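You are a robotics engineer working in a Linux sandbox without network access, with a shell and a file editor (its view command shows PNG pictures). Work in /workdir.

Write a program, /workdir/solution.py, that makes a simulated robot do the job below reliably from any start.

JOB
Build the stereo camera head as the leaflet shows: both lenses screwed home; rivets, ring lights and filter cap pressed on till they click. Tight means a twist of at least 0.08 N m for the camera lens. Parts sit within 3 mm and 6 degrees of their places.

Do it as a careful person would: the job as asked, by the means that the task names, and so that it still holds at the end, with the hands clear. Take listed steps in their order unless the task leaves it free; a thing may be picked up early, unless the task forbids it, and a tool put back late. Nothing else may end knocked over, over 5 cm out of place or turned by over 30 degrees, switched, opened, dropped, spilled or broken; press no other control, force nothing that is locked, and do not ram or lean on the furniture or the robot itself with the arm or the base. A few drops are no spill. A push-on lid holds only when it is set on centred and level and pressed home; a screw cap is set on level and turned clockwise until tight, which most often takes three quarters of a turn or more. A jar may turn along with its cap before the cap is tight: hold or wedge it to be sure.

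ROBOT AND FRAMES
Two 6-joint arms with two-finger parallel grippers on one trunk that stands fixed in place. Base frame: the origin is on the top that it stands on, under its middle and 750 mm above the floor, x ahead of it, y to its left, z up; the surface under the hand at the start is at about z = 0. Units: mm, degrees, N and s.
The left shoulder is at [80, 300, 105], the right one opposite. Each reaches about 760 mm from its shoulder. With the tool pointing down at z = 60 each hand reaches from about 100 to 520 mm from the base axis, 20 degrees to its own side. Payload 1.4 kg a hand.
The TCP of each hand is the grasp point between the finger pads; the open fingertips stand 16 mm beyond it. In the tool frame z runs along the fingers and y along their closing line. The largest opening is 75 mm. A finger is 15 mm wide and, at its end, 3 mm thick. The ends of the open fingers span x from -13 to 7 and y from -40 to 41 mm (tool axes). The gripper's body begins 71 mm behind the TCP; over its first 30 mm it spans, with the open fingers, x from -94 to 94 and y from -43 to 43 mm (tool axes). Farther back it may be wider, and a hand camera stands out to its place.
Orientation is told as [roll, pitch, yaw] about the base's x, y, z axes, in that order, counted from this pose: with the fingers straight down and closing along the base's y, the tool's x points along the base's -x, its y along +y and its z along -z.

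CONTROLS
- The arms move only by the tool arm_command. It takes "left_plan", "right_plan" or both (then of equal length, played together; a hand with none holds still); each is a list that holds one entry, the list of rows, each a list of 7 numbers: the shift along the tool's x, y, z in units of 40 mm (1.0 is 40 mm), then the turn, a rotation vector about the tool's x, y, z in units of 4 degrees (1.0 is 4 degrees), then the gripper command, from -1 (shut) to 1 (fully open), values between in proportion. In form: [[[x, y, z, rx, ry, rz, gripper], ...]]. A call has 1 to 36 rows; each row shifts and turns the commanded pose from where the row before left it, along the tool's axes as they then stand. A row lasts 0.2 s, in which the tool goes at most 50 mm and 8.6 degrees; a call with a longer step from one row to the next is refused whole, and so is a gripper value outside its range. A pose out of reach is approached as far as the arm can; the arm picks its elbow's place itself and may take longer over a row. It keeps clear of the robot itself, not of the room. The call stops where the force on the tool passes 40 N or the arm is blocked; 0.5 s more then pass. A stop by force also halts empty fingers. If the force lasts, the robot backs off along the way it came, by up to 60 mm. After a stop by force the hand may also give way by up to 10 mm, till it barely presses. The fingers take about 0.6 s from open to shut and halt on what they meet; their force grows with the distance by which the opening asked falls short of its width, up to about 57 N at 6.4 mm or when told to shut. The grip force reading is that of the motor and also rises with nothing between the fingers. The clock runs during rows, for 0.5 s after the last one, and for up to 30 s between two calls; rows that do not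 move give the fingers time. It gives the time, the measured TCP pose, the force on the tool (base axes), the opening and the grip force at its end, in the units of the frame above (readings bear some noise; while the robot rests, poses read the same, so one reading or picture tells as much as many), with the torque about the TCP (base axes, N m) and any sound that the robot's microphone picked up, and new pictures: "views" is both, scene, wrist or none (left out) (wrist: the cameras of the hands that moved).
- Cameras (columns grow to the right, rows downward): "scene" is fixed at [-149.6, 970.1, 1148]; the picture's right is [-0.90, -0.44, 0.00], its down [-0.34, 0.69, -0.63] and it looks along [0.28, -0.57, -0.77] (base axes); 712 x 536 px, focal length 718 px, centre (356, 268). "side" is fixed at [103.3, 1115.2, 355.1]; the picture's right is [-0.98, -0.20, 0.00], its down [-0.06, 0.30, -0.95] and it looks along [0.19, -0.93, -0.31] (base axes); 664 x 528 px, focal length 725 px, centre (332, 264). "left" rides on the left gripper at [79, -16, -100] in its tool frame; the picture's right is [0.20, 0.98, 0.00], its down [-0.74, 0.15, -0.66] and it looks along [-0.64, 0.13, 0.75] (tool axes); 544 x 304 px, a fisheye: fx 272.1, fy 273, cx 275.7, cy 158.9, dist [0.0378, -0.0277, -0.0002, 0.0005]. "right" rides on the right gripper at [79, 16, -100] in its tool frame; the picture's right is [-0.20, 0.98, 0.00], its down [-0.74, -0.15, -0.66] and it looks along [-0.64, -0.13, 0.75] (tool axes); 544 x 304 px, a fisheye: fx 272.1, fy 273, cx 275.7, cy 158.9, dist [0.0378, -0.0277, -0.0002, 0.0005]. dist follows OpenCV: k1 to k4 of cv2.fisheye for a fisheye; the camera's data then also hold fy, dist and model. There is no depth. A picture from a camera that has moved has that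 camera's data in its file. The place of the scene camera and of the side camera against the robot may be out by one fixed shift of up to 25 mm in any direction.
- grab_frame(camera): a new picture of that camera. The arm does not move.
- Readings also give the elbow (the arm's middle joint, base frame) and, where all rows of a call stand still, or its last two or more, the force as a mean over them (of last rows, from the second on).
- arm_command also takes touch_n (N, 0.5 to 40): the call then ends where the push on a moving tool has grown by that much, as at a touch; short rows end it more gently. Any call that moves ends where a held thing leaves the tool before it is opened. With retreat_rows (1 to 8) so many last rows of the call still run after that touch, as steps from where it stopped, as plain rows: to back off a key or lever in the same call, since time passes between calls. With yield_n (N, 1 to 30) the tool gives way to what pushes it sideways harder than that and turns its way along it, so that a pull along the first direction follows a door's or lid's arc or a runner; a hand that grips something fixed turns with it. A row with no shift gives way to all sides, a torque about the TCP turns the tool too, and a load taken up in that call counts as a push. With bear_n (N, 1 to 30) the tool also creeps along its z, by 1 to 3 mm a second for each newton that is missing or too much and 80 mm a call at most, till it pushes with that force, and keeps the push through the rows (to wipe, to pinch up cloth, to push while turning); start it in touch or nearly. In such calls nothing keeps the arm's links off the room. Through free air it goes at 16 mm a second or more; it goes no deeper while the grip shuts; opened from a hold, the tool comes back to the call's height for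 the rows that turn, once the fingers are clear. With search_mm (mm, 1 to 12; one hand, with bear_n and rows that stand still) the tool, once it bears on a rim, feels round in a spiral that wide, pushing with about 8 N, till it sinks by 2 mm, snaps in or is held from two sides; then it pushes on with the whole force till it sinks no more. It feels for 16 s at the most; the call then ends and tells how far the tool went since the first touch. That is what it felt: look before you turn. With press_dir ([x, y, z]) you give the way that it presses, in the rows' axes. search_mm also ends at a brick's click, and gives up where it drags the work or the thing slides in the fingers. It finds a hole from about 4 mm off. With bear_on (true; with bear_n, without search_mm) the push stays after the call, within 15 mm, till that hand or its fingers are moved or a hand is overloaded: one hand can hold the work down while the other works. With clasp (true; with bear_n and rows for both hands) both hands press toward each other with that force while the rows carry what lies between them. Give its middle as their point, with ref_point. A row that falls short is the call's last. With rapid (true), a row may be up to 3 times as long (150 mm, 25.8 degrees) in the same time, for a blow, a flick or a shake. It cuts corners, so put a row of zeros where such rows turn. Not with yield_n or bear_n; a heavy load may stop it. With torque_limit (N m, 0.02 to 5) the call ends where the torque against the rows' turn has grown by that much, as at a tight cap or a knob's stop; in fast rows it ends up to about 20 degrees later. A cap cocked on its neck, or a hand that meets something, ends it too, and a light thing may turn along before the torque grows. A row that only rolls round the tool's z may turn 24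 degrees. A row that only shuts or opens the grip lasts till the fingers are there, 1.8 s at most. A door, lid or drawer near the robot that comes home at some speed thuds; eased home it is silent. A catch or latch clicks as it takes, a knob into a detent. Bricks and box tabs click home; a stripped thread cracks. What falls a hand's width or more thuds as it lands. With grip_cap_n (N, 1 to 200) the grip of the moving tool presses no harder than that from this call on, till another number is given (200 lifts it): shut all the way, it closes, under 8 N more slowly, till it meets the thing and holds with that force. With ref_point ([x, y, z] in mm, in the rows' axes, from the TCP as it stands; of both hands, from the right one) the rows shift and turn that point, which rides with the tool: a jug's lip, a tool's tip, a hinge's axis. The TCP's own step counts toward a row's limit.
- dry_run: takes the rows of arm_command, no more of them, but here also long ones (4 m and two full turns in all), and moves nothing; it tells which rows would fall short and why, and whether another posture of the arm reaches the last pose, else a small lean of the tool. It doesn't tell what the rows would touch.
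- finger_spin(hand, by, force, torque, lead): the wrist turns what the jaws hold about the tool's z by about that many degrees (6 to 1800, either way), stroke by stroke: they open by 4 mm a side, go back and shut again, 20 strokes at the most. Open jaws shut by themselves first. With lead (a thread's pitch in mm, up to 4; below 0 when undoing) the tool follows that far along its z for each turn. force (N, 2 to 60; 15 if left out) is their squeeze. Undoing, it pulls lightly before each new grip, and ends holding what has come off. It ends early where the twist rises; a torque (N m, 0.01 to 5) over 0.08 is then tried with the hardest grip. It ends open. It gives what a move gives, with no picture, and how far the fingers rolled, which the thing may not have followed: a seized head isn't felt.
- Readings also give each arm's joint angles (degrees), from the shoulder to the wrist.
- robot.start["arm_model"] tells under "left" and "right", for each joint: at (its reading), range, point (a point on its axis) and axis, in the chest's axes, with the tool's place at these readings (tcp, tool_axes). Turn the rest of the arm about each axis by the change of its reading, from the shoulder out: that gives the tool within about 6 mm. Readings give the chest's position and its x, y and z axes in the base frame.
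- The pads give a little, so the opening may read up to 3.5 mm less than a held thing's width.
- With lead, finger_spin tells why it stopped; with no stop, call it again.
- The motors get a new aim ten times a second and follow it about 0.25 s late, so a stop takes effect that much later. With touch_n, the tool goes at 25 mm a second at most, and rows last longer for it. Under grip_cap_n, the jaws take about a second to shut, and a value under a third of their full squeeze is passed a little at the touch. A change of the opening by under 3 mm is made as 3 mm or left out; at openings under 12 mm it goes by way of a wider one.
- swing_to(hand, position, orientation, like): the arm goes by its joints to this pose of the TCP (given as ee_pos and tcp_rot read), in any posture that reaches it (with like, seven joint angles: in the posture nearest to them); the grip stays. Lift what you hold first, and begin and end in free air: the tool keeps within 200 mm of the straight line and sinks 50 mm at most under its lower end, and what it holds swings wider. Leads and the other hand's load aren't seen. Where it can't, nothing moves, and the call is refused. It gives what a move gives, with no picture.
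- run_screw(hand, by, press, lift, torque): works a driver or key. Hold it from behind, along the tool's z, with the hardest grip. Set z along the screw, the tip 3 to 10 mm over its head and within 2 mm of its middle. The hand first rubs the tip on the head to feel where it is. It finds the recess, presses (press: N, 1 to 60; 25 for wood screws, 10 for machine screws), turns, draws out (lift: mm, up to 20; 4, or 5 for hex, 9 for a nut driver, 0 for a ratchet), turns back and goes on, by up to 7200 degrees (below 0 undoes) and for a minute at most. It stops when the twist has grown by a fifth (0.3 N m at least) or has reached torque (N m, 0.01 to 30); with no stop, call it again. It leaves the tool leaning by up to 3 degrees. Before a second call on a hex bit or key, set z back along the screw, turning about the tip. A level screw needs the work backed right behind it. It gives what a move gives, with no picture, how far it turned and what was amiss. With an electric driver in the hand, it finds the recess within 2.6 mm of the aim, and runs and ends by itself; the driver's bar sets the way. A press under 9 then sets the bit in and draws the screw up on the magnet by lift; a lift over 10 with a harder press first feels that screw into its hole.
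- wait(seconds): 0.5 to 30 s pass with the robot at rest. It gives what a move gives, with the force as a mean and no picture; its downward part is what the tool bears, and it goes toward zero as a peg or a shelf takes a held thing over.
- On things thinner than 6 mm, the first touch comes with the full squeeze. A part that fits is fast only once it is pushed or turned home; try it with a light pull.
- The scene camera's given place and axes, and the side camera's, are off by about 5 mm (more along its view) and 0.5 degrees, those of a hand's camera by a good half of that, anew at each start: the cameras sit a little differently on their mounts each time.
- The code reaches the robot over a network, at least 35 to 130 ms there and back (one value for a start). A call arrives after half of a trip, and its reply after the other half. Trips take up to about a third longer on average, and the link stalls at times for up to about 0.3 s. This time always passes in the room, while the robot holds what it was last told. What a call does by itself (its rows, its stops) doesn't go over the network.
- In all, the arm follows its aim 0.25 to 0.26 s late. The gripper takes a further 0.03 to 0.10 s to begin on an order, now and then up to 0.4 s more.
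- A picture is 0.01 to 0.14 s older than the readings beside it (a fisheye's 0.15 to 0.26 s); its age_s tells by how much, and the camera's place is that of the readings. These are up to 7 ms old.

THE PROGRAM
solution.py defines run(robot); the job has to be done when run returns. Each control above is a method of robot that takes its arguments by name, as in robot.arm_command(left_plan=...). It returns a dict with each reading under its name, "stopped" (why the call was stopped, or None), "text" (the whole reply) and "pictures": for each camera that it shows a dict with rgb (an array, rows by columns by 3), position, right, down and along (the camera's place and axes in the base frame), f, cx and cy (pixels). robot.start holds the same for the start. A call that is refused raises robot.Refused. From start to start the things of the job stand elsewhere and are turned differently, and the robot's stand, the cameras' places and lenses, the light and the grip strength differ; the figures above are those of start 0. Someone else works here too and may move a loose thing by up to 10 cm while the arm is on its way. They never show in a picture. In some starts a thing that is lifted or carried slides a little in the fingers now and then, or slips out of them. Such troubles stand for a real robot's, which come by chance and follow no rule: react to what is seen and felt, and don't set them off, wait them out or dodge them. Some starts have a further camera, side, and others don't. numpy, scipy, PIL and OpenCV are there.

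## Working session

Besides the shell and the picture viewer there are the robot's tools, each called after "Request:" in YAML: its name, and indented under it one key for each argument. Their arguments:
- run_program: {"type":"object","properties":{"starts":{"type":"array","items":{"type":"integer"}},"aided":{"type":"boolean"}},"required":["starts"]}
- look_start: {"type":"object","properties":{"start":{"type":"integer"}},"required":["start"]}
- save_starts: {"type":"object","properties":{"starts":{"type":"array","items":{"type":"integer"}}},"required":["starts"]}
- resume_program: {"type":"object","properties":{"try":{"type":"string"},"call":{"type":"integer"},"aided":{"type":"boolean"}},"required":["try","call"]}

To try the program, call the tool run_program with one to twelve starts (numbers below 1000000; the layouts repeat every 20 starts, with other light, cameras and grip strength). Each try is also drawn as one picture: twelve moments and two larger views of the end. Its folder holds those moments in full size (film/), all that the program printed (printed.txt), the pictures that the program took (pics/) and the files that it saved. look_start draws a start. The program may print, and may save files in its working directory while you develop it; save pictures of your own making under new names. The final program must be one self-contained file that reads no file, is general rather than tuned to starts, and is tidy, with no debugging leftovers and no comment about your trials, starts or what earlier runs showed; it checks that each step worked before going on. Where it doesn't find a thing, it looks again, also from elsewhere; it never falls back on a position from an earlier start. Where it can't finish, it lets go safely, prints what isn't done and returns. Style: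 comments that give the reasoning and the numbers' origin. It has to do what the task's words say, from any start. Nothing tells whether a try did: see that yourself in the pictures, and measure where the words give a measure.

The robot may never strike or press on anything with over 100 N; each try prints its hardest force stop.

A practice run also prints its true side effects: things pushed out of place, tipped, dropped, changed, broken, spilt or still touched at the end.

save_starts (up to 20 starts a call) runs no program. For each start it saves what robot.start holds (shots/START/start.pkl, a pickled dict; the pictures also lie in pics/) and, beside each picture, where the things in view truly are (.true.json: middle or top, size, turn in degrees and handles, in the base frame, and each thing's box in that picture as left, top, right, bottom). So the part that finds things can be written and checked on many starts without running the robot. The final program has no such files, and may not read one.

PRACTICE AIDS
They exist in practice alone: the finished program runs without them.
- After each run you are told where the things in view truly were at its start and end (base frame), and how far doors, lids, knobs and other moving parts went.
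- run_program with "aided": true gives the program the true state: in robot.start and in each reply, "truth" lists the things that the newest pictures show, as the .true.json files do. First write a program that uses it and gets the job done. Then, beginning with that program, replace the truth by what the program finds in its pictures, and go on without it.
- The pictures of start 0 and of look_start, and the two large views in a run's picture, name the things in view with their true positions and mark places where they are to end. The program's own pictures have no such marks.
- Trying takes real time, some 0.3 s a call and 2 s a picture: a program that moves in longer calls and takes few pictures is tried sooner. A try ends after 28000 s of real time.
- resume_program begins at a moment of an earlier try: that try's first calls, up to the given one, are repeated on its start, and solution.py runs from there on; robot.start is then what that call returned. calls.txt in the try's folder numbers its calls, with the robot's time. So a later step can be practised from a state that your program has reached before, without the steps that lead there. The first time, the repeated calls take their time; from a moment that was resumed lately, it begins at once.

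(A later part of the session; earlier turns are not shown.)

```bash
cd /workdir; cat src/c_view.py src/d_parts.py
```

```text
# ---------------------------------------------------------------------------------------------
# Pictures, and the fit of a body's edges to them.
# ---------------------------------------------------------------------------------------------

GRAIN = 1.6             # a step of fewer grey levels per pixel than this may be the picture's grain
WAYS = 8                # directions of edges that the search tells apart
BLURS = (6, 3, 1.5)     # pixels by which an edge may be missed in the search's three rounds
# Colours are told against the white table's, which takes out light and colour cast: the
# logarithms of lightness, red over green and blue over green, and how far each strays.
COLOURS = {
    "slate": ((-1.0, -0.14, 0.16), (0.7, 0.11, 0.12)),
    "green": ((-1.15, -0.7, -0.35), (0.8, 0.42, 0.3)),
    "black": ((-2.35, -0.03, 0.05), (1.05, 0.16, 0.22)),
    "brass": ((-1.2, 0.2, -0.9), (0.9, 0.22, 0.58)),
    "pale": ((-0.1, -0.045, 0.05), (0.5, 0.045, 0.045)),
    "grey": ((-0.7, -0.05, 0.07), (0.7, 0.12, 0.15)),
    "glass": ((-1.45, -0.3, 0.5), (0.8, 0.25, 0.24)),
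    "orange": ((-0.8, 0.6, -0.7), (0.8, 0.3, 0.5)),
    "purple": ((-1.2, 0.4, 0.95), (0.8, 0.35, 0.5)),
}


def step_size(slope):
    """Size of a change of colour. Hue counts double: shade and gloss hardly alter it."""
    grey = slope.mean(-1, keepdims=True)
    return np.sqrt(grey[..., 0] ** 2 + 4 * ((slope - grey) ** 2).mean(-1))


class View:
    """One picture. camera is the camera's pose (x right, y down, z along) in the working frame."""

    def __init__(self, picture, camera=None):
        self.rgb = picture["rgb"].astype(np.float32)
        self.height, self.width = self.rgb.shape[:2]
        self.f = np.array([picture["f"], picture.get("fy", picture["f"])])
        self.c = np.array([picture["cx"], picture["cy"]])
        self.dist = picture.get("dist")
        if camera is None:
            axes = np.c_[picture["right"], picture["down"], picture["along"]]
            camera = frame(picture["position"], Rotation.from_matrix(axes).as_matrix())
        self.camera = camera
        self.blind = np.pad(np.zeros((self.height - 8, self.width - 8), bool), 4, constant_values=True)
        self.maps, self.colours = None, {}
        some = self.rgb[20:250:4, 30:-30:4].reshape(-1, 3)
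        low, high = np.percentile(some.mean(1), [75, 95])   # the table, without gloss or shade
        self.white = some[(some.mean(1) >= low) & (some.mean(1) <= high)].mean(0)

    def pixels(self, p):
        """Where points given in the camera's frame show."""
        if self.dist is None:
            return p[..., :2] / np.maximum(p[..., 2:], 1e-3) * self.f + self.c
        r = np.hypot(p[..., 0], p[..., 1]) + 1e-9
        a = np.minimum(np.arctan2(r, p[..., 2]), 1.45)
        k, s = self.dist, a * a
        bent = a * (1 + s * (k[0] + s * (k[1] + s * (k[2] + s * k[3]))))
        return p[..., :2] * (bent / r)[..., None] * self.f + self.c

    def project(self, points):
        return self.pixels(apply(inv(self.camera), points))

    def rays(self, uv):
        """Unit rays in the camera's frame."""
        m = (np.asarray(uv, float) - self.c) / self.f
        if self.dist is None:
            d = np.concatenate([m, np.ones(m.shape[:-1] + (1,))], -1)
            return d / np.linalg.norm(d, axis=-1, keepdims=True)
        bent = np.linalg.norm(m, axis=-1, keepdims=True) + 1e-9
        k, a = self.dist, bent
        for _ in range(6):
            s = a * a
            a = bent / (1 + s * (k[0] + s * (k[1] + s * (k[2] + s * k[3]))))
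        return np.concatenate([m / bent * np.sin(a), np.cos(a)], -1)

    def on_plane(self, uv, z):
        d = self.rays(uv) @ self.camera[:3, :3].T
        return self.camera[:3, 3] + d * (z - self.camera[2, 3]) / np.minimum(d[..., 2:], -1e-3)

    def at(self, uv):
        """Rows and columns of the nearest pixels."""
        at = (uv + 0.5).astype(int)
        return at[..., 1].clip(0, self.height - 1), at[..., 0].clip(0, self.width - 1)

    def sample(self, uv):
        rows = uv.reshape(-1, uv.shape[-2], 2).astype(np.float32)
        return cv2.remap(self.rgb, rows, None, cv2.INTER_LINEAR, borderMode=cv2.BORDER_REPLICATE).reshape(*uv.shape[:-1], 3)

    def shows(self, points, others=()):
        """Which points lie in the picture and behind none of the other bodies (each with its pose)."""
        shown = ~self.blind[self.at(self.project(points))]
        for body, T in others:
            shown[shown] = ~hidden(body.prisms, apply(inv(T), self.camera[:3, 3]), apply(inv(T), points[shown]))
        return shown

    def outline(self, body, T, others=()):
        """The pieces of a body at pose T that this picture shows: points, tangents and weights."""
        points, tangents, weights = body.seen_from(apply(inv(T), self.camera[:3, 3]))
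        keep = self.shows(apply(T, points[:, ::SUB - 1].reshape(-1, 3)), others).reshape(-1, 2).all(1)
        return points[keep], tangents[keep], weights[keep]

    def mask(self, hulls, to_camera):
        """Go blind to where these hulls show."""
        cover = np.zeros(self.blind.shape, np.uint8)
        for hull in hulls:
            # Straight edges bend in a fisheye, so the points between the corners are drawn too.
            share = np.linspace(0, 1, 7)
            chain = [np.concatenate([a + s * (b - a) for a, b in hull.rails]).reshape(-1, 3) for s in share]
            for near, far in zip(chain, chain[1:]):
                uv = self.pixels(apply(to_camera, np.r_[near, far]))
                cv2.fillConvexPoly(cover, cv2.convexHull(uv.round().astype(np.int32)), 1)
        self.blind |= cover > 0

    def colour(self, names):
        """How well each pixel matches any of these colours, 0 to 1."""
        if not self.colours:
            r, g, b = np.log((cv2.GaussianBlur(self.rgb, (0, 0), 1.2) + 6) / (self.white + 6)).transpose(2, 0, 1)
            tone = np.stack([(r + g + b) / 3, r - g, b - g], -1)
            for name, (middle, stray) in COLOURS.items():
                self.colours[name] = (1 / (1 + (((tone - middle) / stray) ** 2).sum(-1) ** 3)).astype(np.float32)
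        return np.max([self.colours[name] for name in names], axis=0)

    def traces(self, T, points, tangents):
        """Pixels and unit normals of edge points of a body at pose T."""
        to_camera = inv(self.camera) @ T
        uv = self.pixels(apply(to_camera, points))
        along = self.pixels(apply(to_camera, points + 0.1 * tangents)) - uv
        along /= np.linalg.norm(along, axis=-1, keepdims=True) + 1e-9
        return uv, along[..., ::-1] * [-1, 1]

    def steps(self, uv, normals, reach):
        """How sharply the colour changes across each piece, at offsets of half a pixel out to reach."""
        offsets = np.arange(-reach - 1.5, reach + 1.6, 0.5)
        profile = self.sample(uv[:, :, None] + normals[:, :, None] * offsets[:, None]).mean(1)
        slope = (profile[:, 4:] + profile[:, 3:-1] - profile[:, 1:-3] - profile[:, :-4]) / 3
        return offsets[2:-2], step_size(slope)

    def edge_maps(self):
        """For each blur and direction: how clearly an edge runs that way near each pixel, 0 to 1."""
        if self.maps is None:
            smooth = cv2.GaussianBlur(self.rgb, (0, 0), 0.9)
            dx, dy = (cv2.Sobel(smooth, cv2.CV_32F, k, 1 - k, scale=1 / 8) for k in (1, 0))
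            xx, yy = step_size(dx) ** 2, step_size(dy) ** 2
            xy = (step_size(dx + dy) ** 2 - xx - yy) / 2
            size = np.sqrt(xx + yy)
            clear = np.maximum(size - 1.0, 0) / (size + 3.0)
            sharp = []
            for a in np.arange(WAYS) * np.pi / WAYS:
                c, s = math.cos(a), math.sin(a)
                sharp.append(clear * ((c * c * xx + 2 * c * s * xy + s * s * yy) / (xx + yy + 1e-6)) ** 3)
            self.maps = []
            for blur in BLURS:
                reach = np.ones((2 * int(blur / 2) + 1,) * 2, np.uint8)
                self.maps.append(np.array([cv2.GaussianBlur(cv2.dilate(m, reach), (0, 0), blur / 3) for m in sharp]))
        return self.maps


def nearest_steps(view, uv, normals, reach):
    """For each piece the offset in pixels of the likeliest edge, and its strength (0 for none)."""
    offsets, step = view.steps(uv, normals, reach)
    middle = step[:, 1:-1]
    peak = (middle >= step[:, :-2]) & (middle > step[:, 2:]) & (middle > GRAIN)
    merit = np.where(peak, np.sqrt(middle) * np.exp(-0.5 * (offsets[1:-1] / (0.7 * reach)) ** 2), 0)
    k, rows = merit.argmax(1) + 1, np.arange(len(uv))
    a, b, c = step[rows, k - 1], step[rows, k], step[rows, k + 1]
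    offset = offsets[k] + 0.25 * (a - c) / np.minimum(a - 2 * b + c, -1e-6)
    found = merit.max(1) > 0
    return np.where(found, offset, 0), np.where(found, b, 0)


class Fit:
    """A body's pose as a picture shows it. share: how much of the edges looked for was found.
    information and pull are the picture's own evidence: the curvature and slope of its cost."""

    def __init__(self, pose, share=0.0, count=0, information=np.zeros((6, 6)), pull=np.zeros(6)):
        self.pose, self.share, self.count, self.information, self.pull = pose, share, count, information, pull


def spread(shift, rise, tilt, yaw):
    """Covariance of a twist from its standard deviations in mm and degrees."""
    return np.diag(np.square([shift, shift, rise, tilt, tilt, yaw], dtype=float))


def pixel_slopes(view, T, points):
    """How the pixels of a body's points go with a twist of the body."""
    uv = view.project(apply(T, points))
    return np.stack([(view.project(apply(moved(T, 0.01 * e), points)) - uv) / 0.01 for e in np.eye(6)], -1)


def refine(view, body, T, doubt, others=(), reaches=(3, 2, 2, 1.5), prior=None):
    """Draw a body's edges onto the picture's. doubt: covariance of its pose round prior."""
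    prior = T if prior is None else prior
    stiffness = np.linalg.inv(doubt)
    for turn_no, reach in enumerate(reaches):
        if turn_no % 2 == 0:
            points, tangents, weights = view.outline(body, T, others)
            if len(points) < 6:
                return Fit(T)
            shifts = pixel_slopes(view, T, points.mean(1))
        uv, normals = view.traces(T, points, tangents)
        slopes = np.einsum("nk,nkj->nj", normals.mean(1), shifts)
        offset, strength = nearest_steps(view, uv, normals, reach)
        # A clear edge is placed to 0.5 px, counting what its neighbours share; a faint one worse.
        trust = weights * strength ** 2 / (strength ** 2 + 4.0 ** 2) / 0.5 ** 2
        pull, twist = gap(T, prior), np.zeros(6)
        for width in (1.0, 0.6, 0.4, 0.4):
            w = trust / (1 + ((offset - slopes @ twist) / (width * reach)) ** 2) ** 2
            information = slopes.T @ (slopes * w[:, None])
            twist = np.linalg.solve(information + stiffness, slopes.T @ (w * offset) + stiffness @ pull)
        T = moved(T, twist)
    agree = strength / (strength + 1.0) * np.exp(-0.5 * ((offset - slopes @ twist) / 0.7) ** 2)
    return Fit(T, float(agree @ weights / weights.sum()), len(points), information, stiffness @ gap(prior, T))


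def search(view, body, T, doubt, others=(), tries=3):
    """Find a body that may lie many pixels from T: try poses at random within the doubt, breed the
    best against ever sharper edge maps, and refine the few that differ."""
    points, tangents, weights = view.outline(body, T, others)
    if len(points) < 8:
        return Fit(T)
    random = np.random.default_rng(0)
    some = random.permutation(np.flatnonzero(weights >= 0.5 * weights.max()))[:160]
    uv, normals = (a[:, 1] for a in view.traces(T, points[some], tangents[some]))
    shifts = pixel_slopes(view, T, points[some, 1])
    slopes = np.einsum("nk,nkj->nj", normals, shifts)
    metric, stiffness = slopes.T @ slopes / len(some), np.linalg.inv(doubt)
    way = np.round(np.arctan2(normals[:, 1], normals[:, 0]) * WAYS / np.pi).astype(int) % WAYS
    twists = random.multivariate_normal(np.zeros(6), 1.3 * doubt, 3000)
    for level, (blur, keep) in enumerate(zip(BLURS, (40, 24, 24))):
        rows, columns = view.at(uv + np.tensordot(twists, shifts, (1, 2)))
        merit = view.edge_maps()[level][way, rows, columns]
        merit = merit.mean(1) - 0.002 * ((twists @ stiffness) * twists).sum(1)
        best = []
        for twist in twists[np.argsort(-merit)[:600]]:
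            # Near copies of a better pose would crowd out the other candidates.
            if len(best) < keep and all((twist - b) @ metric @ (twist - b) > (0.7 * blur) ** 2 for b in best):
                best.append(twist)
        step = np.linalg.inv(stiffness + metric / (0.45 * blur) ** 2)
        twists = (np.array(best)[:, None] + random.multivariate_normal(np.zeros(6), step, 60)).reshape(-1, 6)
    fits = [refine(view, body, moved(T, twist), doubt, others, prior=T) for twist in best[:tries]]
    return max(fits, key=lambda f: f.share * min(1, f.count / (0.6 * len(points)))
               - 0.002 * gap(T, f.pose) @ stiffness @ gap(T, f.pose))


def tint(view, kind, poses, others=()):
    """How well the colours suit a thing at each pose: its own on it, and not all round it.
    Gives that measure, 0 to 1, and the share of its surface that the picture shows."""
    def colours(points, names):
        at = np.einsum("pij,nj->pni", poses[:, :3, :3], points) + poses[:, None, :3, 3]
        shown = view.shows(at.reshape(-1, 3), others).reshape(at.shape[:2])
        return view.colour(names)[view.at(view.project(at))], shown

    def mean(values, shown, guess):
        return ((values * shown).sum(1) + guess) / (shown.sum(1) + 1)

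    on, shown = colours(kind.spots, kind.colours)
    # Its side hides the ground on one side of it or the air beside its top on the other.
    low, low_shown = colours(np.c_[kind.margin, np.zeros(len(kind.margin))], kind.colours[:1])
    high, high_shown = colours(np.c_[kind.margin, np.full(len(kind.margin), kind.height)], kind.colours[:1])
    key = np.minimum(mean(*colours(kind.spots, kind.colours[:1]), 0) / 0.3, 1)
    return key * mean(on, shown, 0.3) * (1 - mean(np.minimum(low, high), low_shown & high_shown, 0.5)), shown.mean(1)


def scan(view, kind, centre, radius, z):
    """Poses of an upright thing at this height within radius of the centre whose colours suit, best first."""
    steps = np.arange(-radius, radius + 1, kind.size / 8)
    places = np.array([(centre[0] + x, centre[1] + y, z) for x in steps for y in steps if math.hypot(x, y) <= radius])
    # Only places that are near enough to be made out, and have the thing's colour nearby, are tried.
    near = cv2.dilate(view.colour(kind.colours[:1]) * ~view.blind, np.ones((kind.size // 2 + 1,) * 2, np.uint8))
    tops = places + kind.spots[:, 2].mean() * UP
    uv = view.project(tops)
    likely = (near[view.at(uv)] > 0.5) & (np.abs(uv - view.c) < view.c + kind.size / 4).all(1)
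    places = places[likely & (np.linalg.norm(tops - view.camera[:3, 3], axis=1) < 260 + 1.5 * kind.size)]
    if not len(places):
        return []
    merits, poses = [], []
    for yaw in range(0, kind.period or 1, 15):
        batch = np.tile(flat(yaw=yaw), (len(places), 1, 1))
        batch[:, :3, 3] = places
        suit, shown = tint(view, kind, batch)
        merits.append(suit * np.minimum(shown / 0.5, 1))
        poses.append(batch)
    merits, poses = np.concatenate(merits), np.concatenate(poses)
    best = []
    while merits.max() > 0.4 and len(best) < 6:
        best.append(poses[merits.argmax()])
        merits = merits * (np.linalg.norm(poses[:, :2, 3] - best[-1][:2, 3], axis=1) > min(0.8 * kind.size, 60))
    return best


# ---------------------------------------------------------------------------------------------
# The kit, measured in close pictures. Each part's origin is the middle of its underside.
# ---------------------------------------------------------------------------------------------

CORNERS = [(a * 90.6, b * 32.5) for a in (1, -1) for b in (1, -1)]     # of the rivets
LENS_X = 50.0           # either lens's axis; the pins stand 16.5 mm to both sides of it
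FLOOR_Z, SOCKET_Z, STANDOFF_Z, PIN_Z, WALL_Z = 18.3, 25.9, 25.8, 39.9, 42.0
BOARD_T, MOUNT_H, PLATE_T, PROJECTOR_H, LENS_H, SHANK = 2.4, 26.0, 3.5, 42.0, 32.0, 16.0


class Kind:
    """A sort of thing. colours: the first is its own, the others may show on it too.
    period: the turn after which it looks the same (0: round). rest: the height at which it is laid out.
    width: what the fingers close on. grips: places for the TCP, with the tool's heading, in its frame."""

    def __init__(self, name, prisms, colours, size, period, rest, width=0.0, grips=()):
        self.name, self.body, self.colours, self.size = name, Body(prisms), colours.split(), size
        self.period, self.rest, self.width, self.grips = period, rest, width, grips
        self.height = max(prism.top for prism in prisms)
        rims = np.concatenate([p[:, 1] for prism in prisms for p, _ in prism.outline.rim(0)])[:, :2]
        self.half = np.abs(rims).max(0)
        # Spots lie on its top faces; the margin runs round it and through its large holes.
        grid = np.stack(np.meshgrid(*[np.linspace(-0.85, 0.85, 7)] * 2), -1).reshape(-1, 2) * self.half
        tops = np.max([prism.top * prism.holds(np.c_[grid, np.full(len(grid), prism.top - 0.01)]) for prism in prisms], 0)
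        self.spots = np.c_[grid, tops][tops > 0]
        a = np.arange(16) * np.pi / 8
        around = np.c_[np.cos(a), np.sin(a)]
        around /= np.abs(around).max(1, keepdims=True) if period else 1
        self.margin = np.array([*(around * (self.half + 4 + 0.06 * size))]
                               + [hole.c for hole in prisms[0].holes for _ in range(3) if hole.r > 10])


def pin_holes():
    return [Circle(5.2, x, 0) for x in (16.5, -16.5)]


HOUSING = Kind(
    "housing",
    [Prism(Rectangle(200, 86), 0, FLOOR_Z), Prism(Rectangle(200, 86), FLOOR_Z, WALL_Z, [Rectangle(194.6, 80.6)]),
     Prism(Rectangle(27, 27), FLOOR_Z, SOCKET_Z, [Rectangle(21.5, 21.5)])]
    + [Prism(Rectangle(15, 15, np.sign(x) * 89.8, np.sign(y) * 32.8), FLOOR_Z, WALL_Z - 0.05, [Circle(6.5, x, y)])
       for x, y in CORNERS]
    + [Prism(Circle(diameter, side * LENS_X + x, 0), foot, top) for side in (1, -1) for x in (16.5, -16.5)
       for diameter, foot, top in ((8.55, FLOOR_Z, STANDOFF_Z), (3.0, STANDOFF_Z, PIN_Z))],
    "slate black brass green", size=120, period=180, rest=0, width=2.7, grips=[((0, 41.6, 41), 0), ((0, -41.6, 41), 0)])
# Boards and mounts are held by their ends: a pin that meets one then can't swing it in the fingers.
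BOARD = Kind(
    "sensor board",
    [Prism(Rectangle(44, 36), 0, BOARD_T, pin_holes()), Prism(Rectangle(10, 8), BOARD_T, BOARD_T + 0.15)],
    "green", size=44, period=180, rest=16, width=44, grips=[((0, 0, 12), 90)])
MOUNT = Kind(
    "lens mount",
    [Prism(Rectangle(42, 30), 0, 11.7, pin_holes() + [Circle(16.4)]), Prism(Circle(27), 11.7, MOUNT_H, [Circle(16.4)])],
    "black", size=42, period=180, rest=4, width=42, grips=[((0, 0, 18.5), 90)])
PROJECTOR = Kind(
    "dot projector",
    [Prism(Rectangle(20, 20), 0, 21.3), Prism(Circle(13.7), 21.3, 40), Prism(Circle(8.8), 40, PROJECTOR_H)],
    "brass black orange", size=28, period=90, rest=4, width=20, grips=[((0, 0, 26.5), 0), ((0, 0, 26.5), 90)])
PLATE = Kind(
    "face plate",
    [Prism(Rectangle(200, 86), 0, PLATE_T, [Circle(28.4, LENS_X, 0), Circle(28.4, -LENS_X, 0), Circle(15.3)]
           + [Circle(7.15, x, y) for x, y in CORNERS])]
    + [Prism(Rectangle(44, 5.6, 0, y), PLATE_T, 19.1) for y in (40.1, -40.1)],
    "pale", size=120, period=180, rest=18, width=5.6, grips=[((0, 40.1, 22), 0), ((0, -40.1, 22), 0)])
RIVET = Kind(
    "rivet", [Prism(Circle(15), SHANK, 29), Prism(Circle(6), 0, SHANK, weight=0)],
    "orange", size=16, period=0, rest=6, width=15, grips=[((0, 0, 34.5), 0)])
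LENS = Kind(
    "lens", [Prism(Circle(26.5), 12, 27.3), Prism(Circle(24), 27.3, LENS_H - 0.2),
             Prism(Circle(18.2), LENS_H - 0.2, LENS_H), Prism(Circle(16), 0, 12, weight=0)],
    "glass grey black", size=26, period=0, rest=6, width=26.5, grips=[((0, 0, 31), 0)])
CAP = Kind(
    "filter cap", [Prism(Circle(23), 0, 14.6)],
    "purple", size=24, period=0, rest=4, width=23, grips=[((0, 0, 19), 0)])
RING = Kind(
    "ring light", [Prism(Circle(47.8), 0, 11.7, [Circle(28.1)])],
    "pale", size=48, period=0, rest=4, width=47.8, grips=[((0, 0, 18.5), 0)])
```

```bash
cd /workdir; cat src/e_belief.py src/f_arm.py
```

```text
# ---------------------------------------------------------------------------------------------
# What is believed of the room: one Kalman filter holds the poses of the things and the errors
# of the arms' readings. Every fit of a thing in a hand camera's picture corrects both.
# ---------------------------------------------------------------------------------------------

class Thing:
    """A part. local is its pose in the room, or in the frame of the tool or housing that holds it."""

    def __init__(self, kind):
        self.kind, self.body, self.local, self.holder, self.slot = kind, kind.body, np.eye(4), None, None
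        self.known = False      # whether it is taken to be at that pose
        self.last_seen = None   # where, before it went missing
        self.home = None        # where to put it back

    @property
    def pose(self):
        return self.holder.pose @ self.local if self.holder else self.local

    def correct(self, twist):
        self.local = moved(self.local, twist)


def lever(offset):
    """Turns a twist about one point into the twist about another that lies at this offset."""
    x, y, z = np.radians(offset)
    A = np.eye(6)
    A[:3, 3:] = [[0, z, -y], [-z, 0, x], [y, -x, 0]]
    return A


def both(R):
    """Turns the axes of a twist."""
    return np.kron(np.eye(2), R)


class Belief:
    def __init__(self):
        self.members, self.covariance = [], np.zeros((0, 0))

    def reset(self, member, doubt):
        """Know this much of an arm or a thing, and nothing of its ties to the others."""
        if member.slot is None:
            member.slot = slice(len(self.covariance), len(self.covariance) + len(doubt))
            self.members.append(member)
            self.covariance = np.pad(self.covariance, (0, len(doubt)))
        self.covariance[member.slot], self.covariance[:, member.slot] = 0, 0
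        self.loosen(member, doubt)

    def loosen(self, member, doubt):
        self.covariance[member.slot, member.slot] += doubt

    def fade(self, member, keep, doubt):
        """Keep only a share of what is known; the rest falls back to the given doubt."""
        self.covariance[member.slot] *= keep[:, None]
        self.covariance[:, member.slot] *= keep
        self.loosen(member, doubt * (1 - keep ** 2))

    def link(self, arm, thing):
        """How the thing's pose, as the arm's camera sees it, hangs on the filter's state."""
        H = np.zeros((6, len(self.covariance)))
        H[:, thing.slot] = both(thing.holder.pose[:3, :3]) if thing.holder else np.eye(6)
        if isinstance(thing.holder, Thing):
            H[:, thing.holder.slot] = lever(thing.pose[:3, 3] - thing.holder.pose[:3, 3])
        if thing.holder is not arm:
            H[:, arm.slot] = -lever(thing.pose[:3, 3] - arm.pose[:3, 3]) @ arm.error_slopes()
        return H

    def doubt(self, arm, thing):
        H = self.link(arm, thing)
        return H @ self.covariance @ H.T + spread(0.1, 0.1, 0.05, 0.05)

    def learn(self, arm, thing, fit):
        # However many edges agree, blur and the model's own faults leave 0.1 mm, and a quarter
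        # of a pixel in the apparent size, which tells the distance and the tilt.
        sight = fit.pose[:3, 3] - arm.camera[:3, 3]
        slant = 0.1 + 10 / thing.kind.size
        floor = spread(0.1, 0.1, slant, slant)
        floor[:3, :3] += np.outer(sight, sight) * (0.25 * norm(sight) / (272 * thing.kind.size)) ** 2
        H, P = self.link(arm, thing), self.covariance
        gain = P @ H.T @ np.linalg.inv(np.eye(6) + fit.information @ (H @ P @ H.T + floor))
        change = gain @ (fit.information @ gap(thing.pose, fit.pose) + fit.pull)
        P = P - gain @ fit.information @ H @ P
        self.covariance = (P + P.T) / 2
        for member in self.members:
            member.correct(change[member.slot])


# ---------------------------------------------------------------------------------------------
# The arms. Paths are planned in joint angles, so that each joint's friction can be allowed for.
# ---------------------------------------------------------------------------------------------

JOINTS = [0, 1, 3, 4, 5, 6]     # the third of the seven readings stands for no joint
STICK = np.array([0.3, 0.55, 0.55, 0.55, 0.42, 0.45])   # degrees by which a moving joint trails its aim
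# Errors of the readings: six joint zeros (degrees), the tool's length, and a rest of play and
# bending (a twist) that is new in every posture.
ERRORS = np.diag(np.square([1.2, 1.5, 1.5, 3.5, 2.5, 1.5, 4.0, 0.8, 0.8, 0.8, 0.25, 0.25, 0.25]))
STIFFNESS = np.array([80.0, 80, 80, 10, 10, 10])       # N m per radian, from pushes on the table
CLEAR = 108.0           # height of the TCP on its way: a held part then passes over the tallest thing
RACK_ROW = 256          # below this row a hand camera sees only its own gripper
WIDEST = 75.0


class Setback(Exception):
    """A step did not work out."""


class Chain:
    """An arm's kinematics as its readings have it."""

    def __init__(self, start, side):
        model, chest = start["arm_model"][side], np.array(start["chest position"])
        self.at, self.range = np.array(model["at"])[JOINTS], np.array(model["range"])[JOINTS]
        self.points = np.array(model["point"])[JOINTS] + chest
        self.axes = np.array(model["axis"], float)[JOINTS]
        self.axes /= np.linalg.norm(self.axes, axis=1, keepdims=True)
        axes = Rotation.from_matrix(np.array(model["tool_axes"]).T).as_matrix()
        self.tool = frame(np.array(model["tcp"]) + chest, axes)

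    def forward(self, q):
        """The tool's pose, and its twist for a degree of each joint."""
        T, axes, points = np.eye(4), [], []
        for axis, point, angle in zip(self.axes, self.points, q - self.at):
            axes.append(T[:3, :3] @ axis)
            points.append(apply(T, point))
            R = turn(axis * angle)
            T = T @ frame(point - R @ point, R)
        T = T @ self.tool
        return T, np.vstack([np.radians(np.cross(axes, T[:3, 3] - np.array(points))).T, np.transpose(axes)])

    def solve(self, T, q):
        """The joint angles near q that give this pose, or None."""
        q = np.array(q, float)
        for _ in range(40):
            now, slopes = self.forward(q)
            miss = gap(now, T)
            if np.abs(miss).max() < 2e-3:
                return np.r_[q[:5], wrap(q[5])]
            step = np.linalg.solve(slopes.T @ slopes + 1e-4 * np.eye(6), slopes.T @ miss)
            q += step * min(1, 20 / np.abs(step).max())
        return None

    def room(self, q):
        """Degrees to the nearest joint stop."""
        return -90.0 if q is None else min((q - self.range[:, 0]).min(), (self.range[:, 1] - q).min())


class Arm:
    """q is what the joints read, aim the pose last commanded; pose is where the tool truly is."""

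    def __init__(self, robot, side, belief):
        self.robot, self.side, self.belief, self.slot = robot, side, belief, None
        self.chain = Chain(robot.start, side)
        self.base = self.chain.points[0, :2]
        self.errors, self.q = np.zeros(13), self.chain.at
        belief.reset(self, ERRORS)
        self.take(robot.start)
        self.aim, self.aim_known, self.last_look = self.reading, False, self.reading
        self.stick, self.sag, self.way = STICK.copy(), np.zeros(6), np.zeros(6)
        self.opening, self.held, self.parked = WIDEST, None, False
        self.force, self.sounds = np.zeros(3), ''
        picture = robot.start["pictures"][side]
        self.mount, self.cast = inv(self.reading) @ View(picture).camera, np.ones(3)

    # -- where the tool is

    def take(self, reply):
        turned = Rotation.from_euler("xyz", reply[self.side + "_tcp_rot"], degrees=True).as_matrix()
        self.reply, self.reading = reply, frame(reply[self.side + "_ee_pos"], turned @ FINGERS_DOWN)
        self.q = self.chain.solve(self.reading, np.array(reply[self.side + "_joint angles"])[JOINTS])
        self.width = reply[self.side + "_grip_width"]
        self.pose = self.place(self.q)

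    def place(self, q):
        return moved(self.chain.forward(q + self.errors[:6])[0] @ frame((0, 0, self.errors[6])), self.errors[7:])

    def joints(self, T, near=None):
        """What the joints must read for the tool to be truly at T; None if nothing will do."""
        if near is None:
            q = np.array([0.0, 10, 100, 70, 90, 0])
            ahead = self.chain.forward(q)[1][5]     # which way the first and last joints turn the tool
            q[0], q[5] = self.bearing(T) * ahead[0], wrap(yaw_of(T) - self.bearing(T)) * ahead[5]
        else:
            q = near + self.errors[:6]
        q = self.chain.solve(moved(T, -self.errors[7:]) @ frame((0, 0, -self.errors[6])), q)
        return None if q is None else q - self.errors[:6]

    def bearing(self, T):
        return math.degrees(math.atan2(T[1, 3] - self.base[1], T[0, 3] - self.base[0]))

    def room(self, T):
        return self.chain.room(self.joints(T))

    def error_slopes(self):
        return np.c_[self.chain.forward(self.q + self.errors[:6])[1], np.r_[self.pose[:3, 2], 0, 0, 0], np.eye(6)]

    def correct(self, change):
        self.errors = self.errors + change
        self.pose = self.place(self.q)

    @property
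    def camera(self):
        return self.pose @ self.mount

    def look(self, fingers=False):
        """A new picture. The farther the arm has come, the less its last play and bending hold."""
        way = gap(self.last_look, self.reading)
        keep = np.r_[np.ones(7), np.full(6, 0.85 * math.exp(-(norm(way[:3]) + 2 * norm(way[3:])) / 150))]
        self.belief.fade(self, keep, ERRORS)
        self.correct(self.errors * (keep - 1))
        self.last_look = self.reading
        view = View(self.robot.grab_frame(camera=self.side)["pictures"][self.side], self.camera)
        view.blind[RACK_ROW:] = True
        if not fingers:
            view.mask(Fingers(self.width, 0.8).hulls, inv(self.mount))
            view.white = self.cast * view.white.mean()
        return view

    def find_mount(self):
        """The camera sits some mm off its told place; the open fingers in its picture tell how."""
        view = self.look(fingers=True)
        fit = search(view, Fingers(self.width), self.pose, spread(2.5, 2.5, 0.3, 0.3))
        self.cast = view.white / view.white.mean()      # it stays, and this picture is mostly table
        log('mount', fit.share, gap(self.mount, inv(fit.pose) @ self.camera))  # DEV
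        if fit.share > 0.55:
            self.mount = inv(fit.pose) @ self.camera
        return fit.share > 0.55

    # -- moving

    def command(self, rows, **options):
        """Send rows of shift and turn (mm, degrees), each with the opening (mm)."""
        plan = [[*(row[:3] / 40).tolist(), *(row[3:6] / 4).tolist(), float(row[6] / 37.5 - 1)] for row in np.array(rows)]
        self.take(self.robot.arm_command(**{self.side + "_plan": [plan]}, **options))
        self.parked = False
        self.sounds += self.reply["text"]
        if self.reply["stopped"] or "bear_n" in options:
            self.forget_aim()
        return self.reply

    def forget_aim(self):
        self.aim, self.aim_known, self.way, self.force = self.reading, False, np.zeros(6), np.zeros(3)

    def still(self, count):
        return [np.r_[np.zeros(6), self.opening]] * count

    def give(self, q, force):
        """Degrees by which the soft joints' aims must lead for the held part to exert this force."""
        T, slopes = self.chain.forward(q)
        point = T[:3, :3] @ self.held.local[:3, 3] if self.held else np.zeros(3)
        return np.degrees(np.degrees(lever(point) @ slopes)[:3].T @ force / 1000 / STIFFNESS)

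    def play(self, path, free=True, rest=2, force=None, **options):
        """Run through joint angles, a row each, leading every joint by what it will trail.
        In free air the miss at the end teaches how much that is. Meanwhile the force on the
        surroundings (N) goes over to the one given, and stays."""
        rows, last = [], self.q
        forces = np.linspace(self.force, self.force if force is None else force, len(path) + 1)[1:]
        for q, self.force in zip(path, forces):
            self.way = np.clip(self.way + (q - last) / 0.25, -1, 1)
            aim = self.chain.forward(q + self.sag + self.way * self.stick + self.give(q, self.force))[0]
            step = gap(self.aim, aim)
            count = math.ceil(max(norm(step[:3]) / 48, norm(step[3:]) / 8.4, 1))    # the limits of a row
            start = self.aim
            for k in range(1, count + 1):
                aim = moved(start, step * k / count)
                change = inv(self.aim) @ aim
                rows.append(np.r_[change[:3, 3], turn_of(change[:3, :3]), self.opening])
                self.aim = aim
            last = q
        rows += self.still(rest)
        for first in range(0, len(rows), 36):
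            if self.command(rows[first:first + 36], **options)["stopped"]:
                if free:
                    raise Setback(f"the {self.side} arm was stopped: {self.reply['stopped']}")
                return
        if free:
            miss = np.clip(last - self.q, -1.5, 1.5) * (np.abs(self.way) == 1)
            self.sag = self.sag + 0.35 * miss
            self.stick = np.clip(self.stick + 0.2 * miss * self.way, 0.1, 1.3)

    def line(self, T, speed=120.0, start=None):
        """Joint angles along a straight way to T that starts and ends softly (speed in mm/s)."""
        q = self.q if start is None else start
        origin = self.place(q)
        way, path = gap(origin, T), []
        count = math.ceil(max(norm(way[:3]) / speed, norm(way[3:]) / 25, 0.2) / 0.2)
        for k in range(1, count + 1):
            q = self.joints(moved(origin, way * (1 - math.cos(math.pi * k / count)) / 2), q)
            if self.chain.room(q) < 0:
                raise Setback(f"the {self.side} arm can't reach {T[:3, 3].round()}")
            path.append(q)
        return path

    def sweep(self, q, start, bend=0.0):
        """Joint angles from start to q, all joints together, off the straight way by bend in the middle."""
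        way = gap(self.place(start), self.place(q))
        count = math.ceil(max(norm(way[:3]) / 28, np.abs(q - start).max() / 6, norm(way[3:]) / 5, 1))
        shares = (1 - np.cos(np.pi * np.arange(1, count + 1) / count)) / 2
        return [start + (q - start) * s + bend * 4 * s * (1 - s) for s in shares]

    def leaning(self, T):
        """T, or where the wrist's stop forbids it, T with the fingers swung outward."""
        outward = turn((0, 0, self.bearing(T))) @ [0, -1.0, 0]
        for lean in range(0, 41, 4):
            leant = moved(T, np.r_[0, 0, 0, lean * outward])
            if self.room(leant) > 2:
                return leant
        raise Setback(f"the {self.side} arm can't reach {T[:3, 3].round()}")

    def move(self, T, speed=120.0, **options):
        self.play(self.line(T, speed), **options)

    def push(self, force, rows=4):
        """Stay in place, and go over to exerting this force."""
        self.play([self.q] * rows, free=False, force=force)

    def rise(self):
        """Go straight up until nothing is in the way, and make sure of the commanded pose."""
        path = self.line(self.leaning(raised(self.pose, CLEAR - self.pose[2, 3]))) if self.pose[2, 3] < CLEAR - 3 else []
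        if self.aim_known:
            return path
        self.play(path, free=False, rest=1)
        self.swing(self.q)
        return []

    def travel(self, T):
        """Go to T over everything: up, across, and down. Long swings keep in, away from the leaflet."""
        over = self.leaning(raised(T, max(CLEAR - T[2, 3], 0)))
        path = self.rise()
        start, end = path[-1] if path else self.q, self.joints(over)
        if abs(end[0] - start[0]) > 35:
            middle = self.place((start + end) / 2)
            out = middle[:2, 3] - self.base
            middle = tool_down((*(self.base + out * min(1, 250 / norm(out))), CLEAR + 8), yaw_of(middle))
            path += self.sweep(end, start, self.joints(middle, (start + end) / 2) - (start + end) / 2)
        else:
            path += self.sweep(end, start)
        self.play(path + self.line(self.leaning(T), start=path[-1]))

    def park(self):
        if not self.parked:
            outward = np.sign(self.base[1])
            self.travel(tool_down((*(self.base + [190, 130 * outward]), 130), 35 * outward))
            self.parked = True

    def swing(self, q):
        """The rows are steps from a commanded pose that no reading tells; this sets it outright."""
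        aim = self.chain.forward(q)[0]
        angles = Rotation.from_matrix(aim[:3, :3] @ FINGERS_DOWN).as_euler("xyz", degrees=True)
        try:
            self.take(self.robot.swing_to(hand=self.side, position=aim[:3, 3].tolist(), orientation=angles.tolist()))
        except self.robot.Refused:
            return
        self.aim, self.aim_known, self.way = aim, True, np.zeros(6)

    def run_up(self, q, point):
        """Joint angles about 9 mm over q, with every joint well outside its sticking band."""
        T = self.place(q)
        slopes = (lever(apply(T, point) - T[:3, 3]) @ self.chain.forward(q)[1])[:3]
        random = np.random.default_rng(0)
        steps = random.uniform(1.1, 2.2, (3000, 6)) * random.choice([-1, 1], (3000, 6))
        steps[:, 1] = np.abs(steps[:, 1]) * np.sign(slopes[2, 1])   # the shoulder comes down last
        cost = np.linalg.norm((steps @ slopes.T - 9 * UP) * [1, 1, 0.5], axis=1)
        inside = ((q + steps > self.chain.range[:, 0] + 1) & (q + steps < self.chain.range[:, 1] - 1)).all(1)
        return steps[np.argmin(cost + 10 * ~inside)]

    def settle(self, T, point, within, tries=6):
        """Bring a point of the tool to its place for the pose T. Sticking joints move in jerks of
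        a mm or more, but after a soft run-up they land within about 0.35 mm: so try and try again."""
        q = self.joints(T, self.q)
        if self.chain.room(q) < 0:
            raise Setback(f"the {self.side} arm can't reach {T[:3, 3].round()}")
        back = self.run_up(q, point)
        for _ in range(tries):
            self.play(self.line(self.place(q + back)) + [q + back * (1 - k / 6) ** 2 for k in range(7)])
            miss = apply(self.pose, point) - apply(T, point)
            if norm(miss[:2]) < within and abs(miss[2]) < 1.0:
                break

    def grip(self, opening, **options):
        self.opening = float(np.clip(opening, 0, WIDEST))
        self.command(self.still(3), **options)
```

```bash
cd /workdir; cat src/g_watch.py src/h_hands.py; head -20 src/h_job.py
```

```text
# ---------------------------------------------------------------------------------------------
# Finding the things, and keeping track of them.
# ---------------------------------------------------------------------------------------------

KIT = [(HOUSING, 1), (PLATE, 1), (BOARD, 2), (PROJECTOR, 1), (MOUNT, 2), (RING, 2), (CAP, 1),
       (RIVET, 4), (LENS, 2)]     # large things come first: they show up the arm's errors best
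FOUND, SURE = 0.5, 0.62     # shares of edges: a right fit has 0.6 to 0.85, a wrong one under 0.4
SUITS = 0.4                 # the least for the colours
STAND_X, STAND_Y = 335, 400     # beyond this x, between these y, the leaflet stands


class Ground:
    """A map of what is dark on the table: the trays, and whatever else is there."""

    def __init__(self):
        self.cells = np.stack(np.meshgrid(np.arange(40, 420, 5.0), np.arange(-450, 450, 5.0), [4.0]), -1)[:, :, 0]
        self.votes = np.zeros(self.cells.shape[:2], np.float32)

    def note(self, view, others):
        points = self.cells.reshape(-1, 3)
        shown = view.shows(points, others) & (np.linalg.norm(points - view.camera[:3, 3], axis=1) < 400)
        dark = view.colour(["slate", "black"])[view.at(view.project(points))]
        self.votes += (shown * (2 * dark - 1)).reshape(self.votes.shape)

    def blocked(self):
        """The dark cells, without specks."""
        return self.cells[cv2.morphologyEx(np.uint8(self.votes > 0), cv2.MORPH_OPEN, np.ones((3, 3), np.uint8)) > 0]


class Bench:
    """The two arms and the things on the table."""

    def __init__(self, robot):
        self.belief, self.ground = Belief(), Ground()
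        self.arms = [Arm(robot, side, self.belief) for side in ("left", "right")]
        self.things = [Thing(kind) for kind, count in KIT for _ in range(count)]
        for thing in self.things:
            self.belief.reset(thing, np.eye(6))
        self.housing, self.plate = self.all(HOUSING)[0], self.all(PLATE)[0]

    def all(self, kind):
        return [thing for thing in self.things if thing.kind is kind]

    def near(self, point, radius):
        return [t for t in self.things if t.known and norm(t.pose[:2, 3] - point[:2]) < radius + norm(t.kind.half)]

    def around(self, thing):
        """What may hide a thing, as bodies with their poses."""
        return [(t.body, t.pose) for t in self.near(thing.pose[:3, 3], norm(thing.kind.half) + 40)
                if t is not thing]

    def hand_over(self, thing, holder, doubt, pose=None):
        """From now on the thing rides with this tool or housing, or (None) lies in the room."""
        pose = thing.pose if pose is None else pose
        axes = both(holder.pose[:3, :3].T) if holder else np.eye(6)
        thing.local, thing.holder = inv(holder.pose) @ pose if holder else pose, holder
        self.belief.reset(thing, axes @ doubt @ axes.T)

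    def lose(self, thing):
        log('LOST', thing.kind.name, thing.pose[:3, 3])  # DEV
        thing.local, thing.holder, thing.known = thing.pose, None, False
        thing.last_seen = thing.local

    def good(self, view, thing, fit, others):
        suit = tint(view, thing.kind, fit.pose[None], others)[0][0]
        log(f'    {thing.kind.name} share {fit.share:.2f} n {fit.count} tint {suit:.2f}', gap(thing.pose, fit.pose))  # DEV
        return fit.share > FOUND and fit.count >= 8 and suit > SUITS

    def sight(self, arm, view, thing):
        """Fit a known thing and learn from it. False if it isn't there, None if the view can't tell."""
        view.camera = arm.camera
        T, doubt, others = thing.pose, self.belief.doubt(arm, thing), self.around(thing)
        if norm(T[:3, 3] - arm.camera[:3, 3]) > 260 + 1.5 * thing.kind.size:
            return None
        points = view.outline(thing.body, T, others)[0]
        if len(points) < max(10, 0.3 * thing.kind.size):
            return None
        slopes = pixel_slopes(view, T, points[::5, 1])
        blur = math.sqrt(np.einsum("nki,ij,nkj->", slopes, doubt, slopes) / len(slopes))
        fit = refine(view, thing.body, T, 2 * doubt, others) if blur < 2.5 else Fit(T)
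        if fit.share < SURE:
            fit = max(fit, search(view, thing.body, T, 2 * doubt, others), key=lambda f: f.share)
        stray = np.zeros((6, 6))
        if fit.share < SURE:
            # It may have been nudged, or have slid and swung between the pads.
            wide = np.diag(np.square([12, 0.5, 7, 1.5, 10, 1.5])) if thing.holder is arm else spread(5, 2, 2, 5)
            axes = both(thing.holder.pose[:3, :3]) if thing.holder else np.eye(6)
            other = search(view, thing.body, T, 2 * doubt + axes @ wide @ axes.T, others)
            if other.share > fit.share + 0.1 and other.count > 0.6 * len(points):
                fit, stray = other, wide
        if not self.good(view, thing, fit, others):
            return False if tint(view, thing.kind, T[None], others)[1][0] > 0.5 else None
        self.belief.loosen(thing, stray)
        self.belief.learn(arm, thing, fit)
        return True

    def discover(self, arm, view, kind):
        """Look for missing things of this kind in the whole picture."""
        missing = [thing for thing in self.all(kind) if not thing.known]
        # One that was seen before may have dropped, even onto the housing. Flat things may
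        # lie on others; the rest stand on the table, in a tray or in a socket.
        dropped = kind is not HOUSING and any(thing.last_seen is not None for thing in missing)
        rise, tilt = (9, 7) if dropped else {PLATE: (8, 4), BOARD: (6, 4), HOUSING: (0.3, 0.1)}.get(kind, (1.5, 0.7))
        for z in ([kind.rest, WALL_Z - 8] if dropped else [kind.rest]) if missing else ():
            view.camera = scanned = arm.camera
            for guess in scan(view, kind, arm.pose[:3, 3], 260, z):
                # Each find corrects the camera's pose, so keep to the ray on which this one showed.
                view.camera = arm.camera
                sight = arm.camera[:3, :3] @ apply(inv(scanned), guess[:3, 3])
                guess = frame(arm.camera[:3, 3] + sight * (z - arm.camera[2, 3]) / sight[2], guess[:3, :3])
                if not missing or self.taken(kind, guess):
                    continue
                thing = missing[0]
                self.hand_over(thing, None, spread(100, rise, tilt, 12 if kind.period else 0.01), guess)
                # The colours have told its direction from the camera, but not its distance.
                told = np.pad(np.eye(3) - np.outer(sight, sight) / (sight @ sight), (0, 3)) / (2 + kind.size / 12) ** 2
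                doubt = np.linalg.inv(np.linalg.inv(self.belief.doubt(arm, thing)) + told)
                others = self.around(thing)
                fit = search(view, thing.body, guess, doubt, others)
                if 0.3 < fit.share < SURE:
                    fit = max(fit, search(view, thing.body, fit.pose, doubt / 3, others), key=lambda f: f.share)
                if self.good(view, thing, fit, others) and fit.share > SURE - 0.05 and not self.taken(kind, fit.pose):
                    self.belief.learn(arm, thing, fit)
                    if kind is HOUSING and thing.last_seen is not None:     # its parts tell its ends apart
                        thing.local = thing.local @ flat(yaw=180 * round(wrap(yaw_of(thing.last_seen) - yaw_of(thing.local)) / 180))
                    thing.known = True
                    missing.remove(thing)
                    log('FOUND', kind.name, thing.pose[:3, 3], yaw_of(thing.pose), tilt_of(thing.pose))  # DEV

    def taken(self, kind, T):
        return any(t.known and norm(t.pose[:2, 3] - T[:2, 3]) < 0.7 * kind.size for t in self.all(kind))

    def observe(self, arm, *things, seek=()):
        """Take a picture, fit these things, and look for missing ones of the kinds to seek.
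        Gives the things that were seen. A loose one that isn't in its place is missing from now on."""
        view, seen = arm.look(), []
        for thing in dict.fromkeys(things):
            there = self.sight(arm, view, thing) if thing.known and (thing.holder is not self.housing or self.housing.known) else None
            if there:
                seen.append(thing)
            elif there is False and thing.holder is None:
                self.lose(thing)
        for kind in seek:
            self.discover(arm, view, kind)
        if seek and self.housing.known:
            view.camera = arm.camera
            self.ground.note(view, [(t.body, t.pose) for t in self.things if t.known and t.kind.size > 100])
        snap(self, arm, view, [t for t in self.things if t.known] if seek else things)  # DEV
        return seen

    def lookouts(self, arm):
        """Poses from which a hand camera covers the table within the arm's reach: first a near arc,
        then a far one, and then both again with the fingers, which hide much, turned aside."""
        inward, poses = -np.sign(arm.base[1]), []
        for twist in (0, 50):
            for radius, z, bearings in ((240, 135, (45, 72, 15, -15, -45, -68)), (330, 120, (-60, -35, -10, 20, 45, 68))):
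                for bearing in inward * np.array(bearings):
                    x, y = arm.base + radius * turn((0, 0, bearing))[:2, 0]
                    poses.append(tool_down((min(x, STAND_X) if abs(y) < STAND_Y else x, y, z), bearing + twist))
        return poses

    def survey(self, arm, poses, enough, kinds):
        """Look from one pose after another until enough() holds."""
        for T in poses:
            if enough():
                break
            self.clear_way(arm)
            arm.travel(T)
            self.observe(arm, *self.things, seek=kinds)
        return enough()

    def find(self, thing):
        """Look for a missing thing: first round where it was last, then all over the table."""
        def enough():
            return thing.known
        hint = np.array([300.0, 0]) if thing.last_seen is None else thing.last_seen[:2, 3]
        for arm in sorted(self.arms, key=lambda a: norm(a.base - hint)):
            poses = sorted(self.lookouts(arm), key=lambda T: norm(T[:2, 3] - hint))
            if not arm.held and self.survey(arm, poses, enough, [thing.kind]):
                return
        raise Setback(f"no {thing.kind.name} to be found")

    def clear_way(self, arm):
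        """The arms keep each other off by some 250 mm, so the idle one waits out at its side."""
        for other in self.arms:
            if other is not arm:
                other.park()


# ---------------------------------------------------------------------------------------------
# Picking things up and setting them down.
# ---------------------------------------------------------------------------------------------

HAND = np.array([(x, y, -86) for x in (-94, 0, 100) for y in (-43, 43)])    # outline of body and camera
HOUSING_N = 9.6     # its weight, as the arm reads it


def outline_gap(T, half, points):
    """How far the nearest point lies outside a rectangle with these half sides at pose T."""
    outside = np.maximum(np.abs(apply(inv(T), points)[:, :2]) - half, 0)
    return np.linalg.norm(outside, axis=1).min(initial=1e3)


class Hands(Bench):
    def arm_for(self, thing):
        return min(self.arms, key=lambda arm: norm(arm.base - thing.pose[:2, 3]))

    def awkward(self, arm, T, thing, opening):
        """What it costs to have the tool at T with this thing between the fingers; from 1000 on it can't be."""
        hand = apply(T, HAND)
        cost = abs(wrap(yaw_of(T) - arm.bearing(T))) / 2
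        cost += 5 * max(85 - np.linalg.norm(hand[:, :2], axis=1).min(), 0)      # the camera pole at the origin
        cost += np.max((hand[:, 0] - STAND_X - 60) * (np.abs(hand[:, 1]) < STAND_Y), initial=0)
        fingers = apply(T, np.r_[Fingers(opening, 1.5).points(), Fingers(thing.kind.width, 1.5).points()])
        for other in self.near(T[:3, 3], 60):
            if other is not thing and other.holder is not arm:
                local = apply(inv(other.pose), fingers)
                cost += 20 * np.any([prism.holds(local) for prism in other.body.prisms], axis=0).sum()
        return cost

    def reach_cost(self, arm, T):
        """Over T there must be room for a run-up."""
        room = min(arm.room(T), arm.room(raised(T, 14)))
        return 1000 if room < 0.5 else 15 * max(5 - room, 0)

    def grasps(self, kind):
        """Poses of the tool in a thing's frame that would hold it."""
        turns = range(0, 360, 180 if kind.period else 20)
        return [tool_down(p, heading + a) for p, heading in kind.grips for a in turns]

    def best_grasp(self, arm, thing, also=lambda grasp: 0):
        costs = [(self.awkward(arm, thing.pose @ g, thing, thing.kind.width + 16)
                  + self.reach_cost(arm, thing.pose @ g) + also(g), g) for g in self.grasps(thing.kind)]
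        cost, grasp = min(costs, key=lambda c: c[0])
        log('grasp', thing.kind.name, cost, yaw_of(thing.pose @ grasp))  # DEV
        if cost >= 1000:
            raise Setback(f"the {thing.kind.name} is out of reach")
        return grasp

    def watch(self, arm, thing):
        """Look at a thing that the hand is going for, with its neighbours as landmarks."""
        neighbours = [t for t in self.near(thing.pose[:3, 3], 90) if not isinstance(t.holder, Arm)]
        if thing not in self.observe(arm, thing, *neighbours):
            if thing.holder is self.housing:
                self.lose(thing)
            raise Setback(f"the {thing.kind.name} isn't where it was")

    def holding(self, arm):
        """The pads give by up to 3.5 mm."""
        return arm.held is not None and max(arm.held.kind.width - 4.5, 1) < arm.width < arm.held.kind.width + 3

    def pick(self, arm, thing, grasp):
        self.clear_way(arm)
        arm.opening = min(thing.kind.width + 16, WIDEST)
        arm.travel(raised(thing.pose @ grasp, 45))
        self.watch(arm, thing)
        arm.move(raised(thing.pose @ grasp, 16))
        self.watch(arm, thing)
        for _ in range(3):
            arm.settle(thing.pose @ grasp, (0, 0, 12), 0.8, 2)
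            self.watch(arm, thing)
            miss = inv(thing.pose @ grasp) @ arm.pose
            log('at grasp', gap(np.eye(4), miss))  # DEV
            if norm(miss[:3, 3]) < 1.6:
                break
        else:
            if norm(miss[:3, 3]) > 3:
                raise Setback(f"the fingers don't get round the {thing.kind.name}")
        doubt = self.belief.doubt(arm, thing)
        arm.grip(0)
        log('gripped', arm.width, arm.reply[arm.side + '_gripper_force'])  # DEV
        arm.held = thing
        if not self.holding(arm):
            arm.held = None
            arm.grip(thing.kind.width + 16)
            raise Setback(f"the fingers missed the {thing.kind.name}")
        thing.home = thing.pose
        self.hand_over(thing, arm, doubt + spread(0.7, 0.5, 1.0, 1.5 if thing.kind.period else 0.01))

    def lift(self, arm, height):
        part = arm.held
        arm.move(raised(arm.pose, height), 40, force=HOUSING_N * UP * (part.kind is HOUSING))
        self.belief.loosen(part, spread(0.5, 0.5, 1, 0.5))
        self.check_hold(arm, self.observe(arm, part))

    def check_hold(self, arm, seen):
        if not self.holding(arm):
            raise Setback(f"the {arm.held.kind.name} has slipped out of the fingers")
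        if arm.held not in seen:
            raise Setback(f"the {arm.held.kind.name} has slid in the fingers")

    def let_go(self, arm, holder=None, pose=None):
        """Take the strain off the joints, open, and draw the fingers up and clear."""
        part = arm.held
        arm.push(np.zeros(3), 3)
        arm.grip(part.kind.width + 10)
        arm.held = None
        loose = holder is None
        self.hand_over(part, holder, spread(1.5 if loose else 0.6, 0.4, 0.5, 1.5 if part.kind.period else 0.01), pose)
        arm.move(raised(arm.pose, 25), 60, free=False)

    def set_down(self, arm, T):
        """Lower the held thing to its pose T on the table or in the tray."""
        part = arm.held
        arm.move(raised(T, -1) @ inv(part.local), 25, free=False)
        self.let_go(arm, None, frame((*part.pose[:2, 3], T[2, 3]), T[:3, :3]))

    def free_place(self, thing, candidates, cost):
        """The cheapest pose for a long thing on the bare table that leaves room for the fingers."""
        blocked = [self.ground.blocked()] + [apply(t.pose, t.kind.spots / [0.85, 0.85, 1]) for t in self.things
                                             if t.known and t is not thing and t.holder is None]
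        blocked, half = np.concatenate(blocked), thing.kind.half
        feet = np.array([(0, 0, 0)] + [(*arm.base, 0) for arm in self.arms])    # of the pole and the arms

        def total(T):
            corners = apply(T, [(a * half[0], b * half[1], 0) for a in (1, -1) for b in (1, -1)])
            return (cost(T) + 30 * max(18 - outline_gap(T, half, blocked), 0)
                    + 10 * max(95 - outline_gap(T, half, feet), 0) + 10 * max(corners[:, 0].max() - STAND_X, 0))
        return min(candidates, key=total)


# ---------------------------------------------------------------------------------------------
# The job.
# ---------------------------------------------------------------------------------------------

CLEAR = 108.0       # height of the TCP on its way: a held part then passes over the tallest thing
HOVER = 2.0         # a part waits this far over its hole while its aim is checked


class Job:
    def __init__(self, robot):
        self.robot, self.belief, self.things = robot, Belief(), []
        self.left, self.right = Arm(robot, "left", self.belief), Arm(robot, "right", self.belief)
        self.work = None

    def add(self, kind, pose, doubt):
        thing = Thing(kind, pose)
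        self.belief.reset(thing, doubt)
        self.things.append(thing)
```

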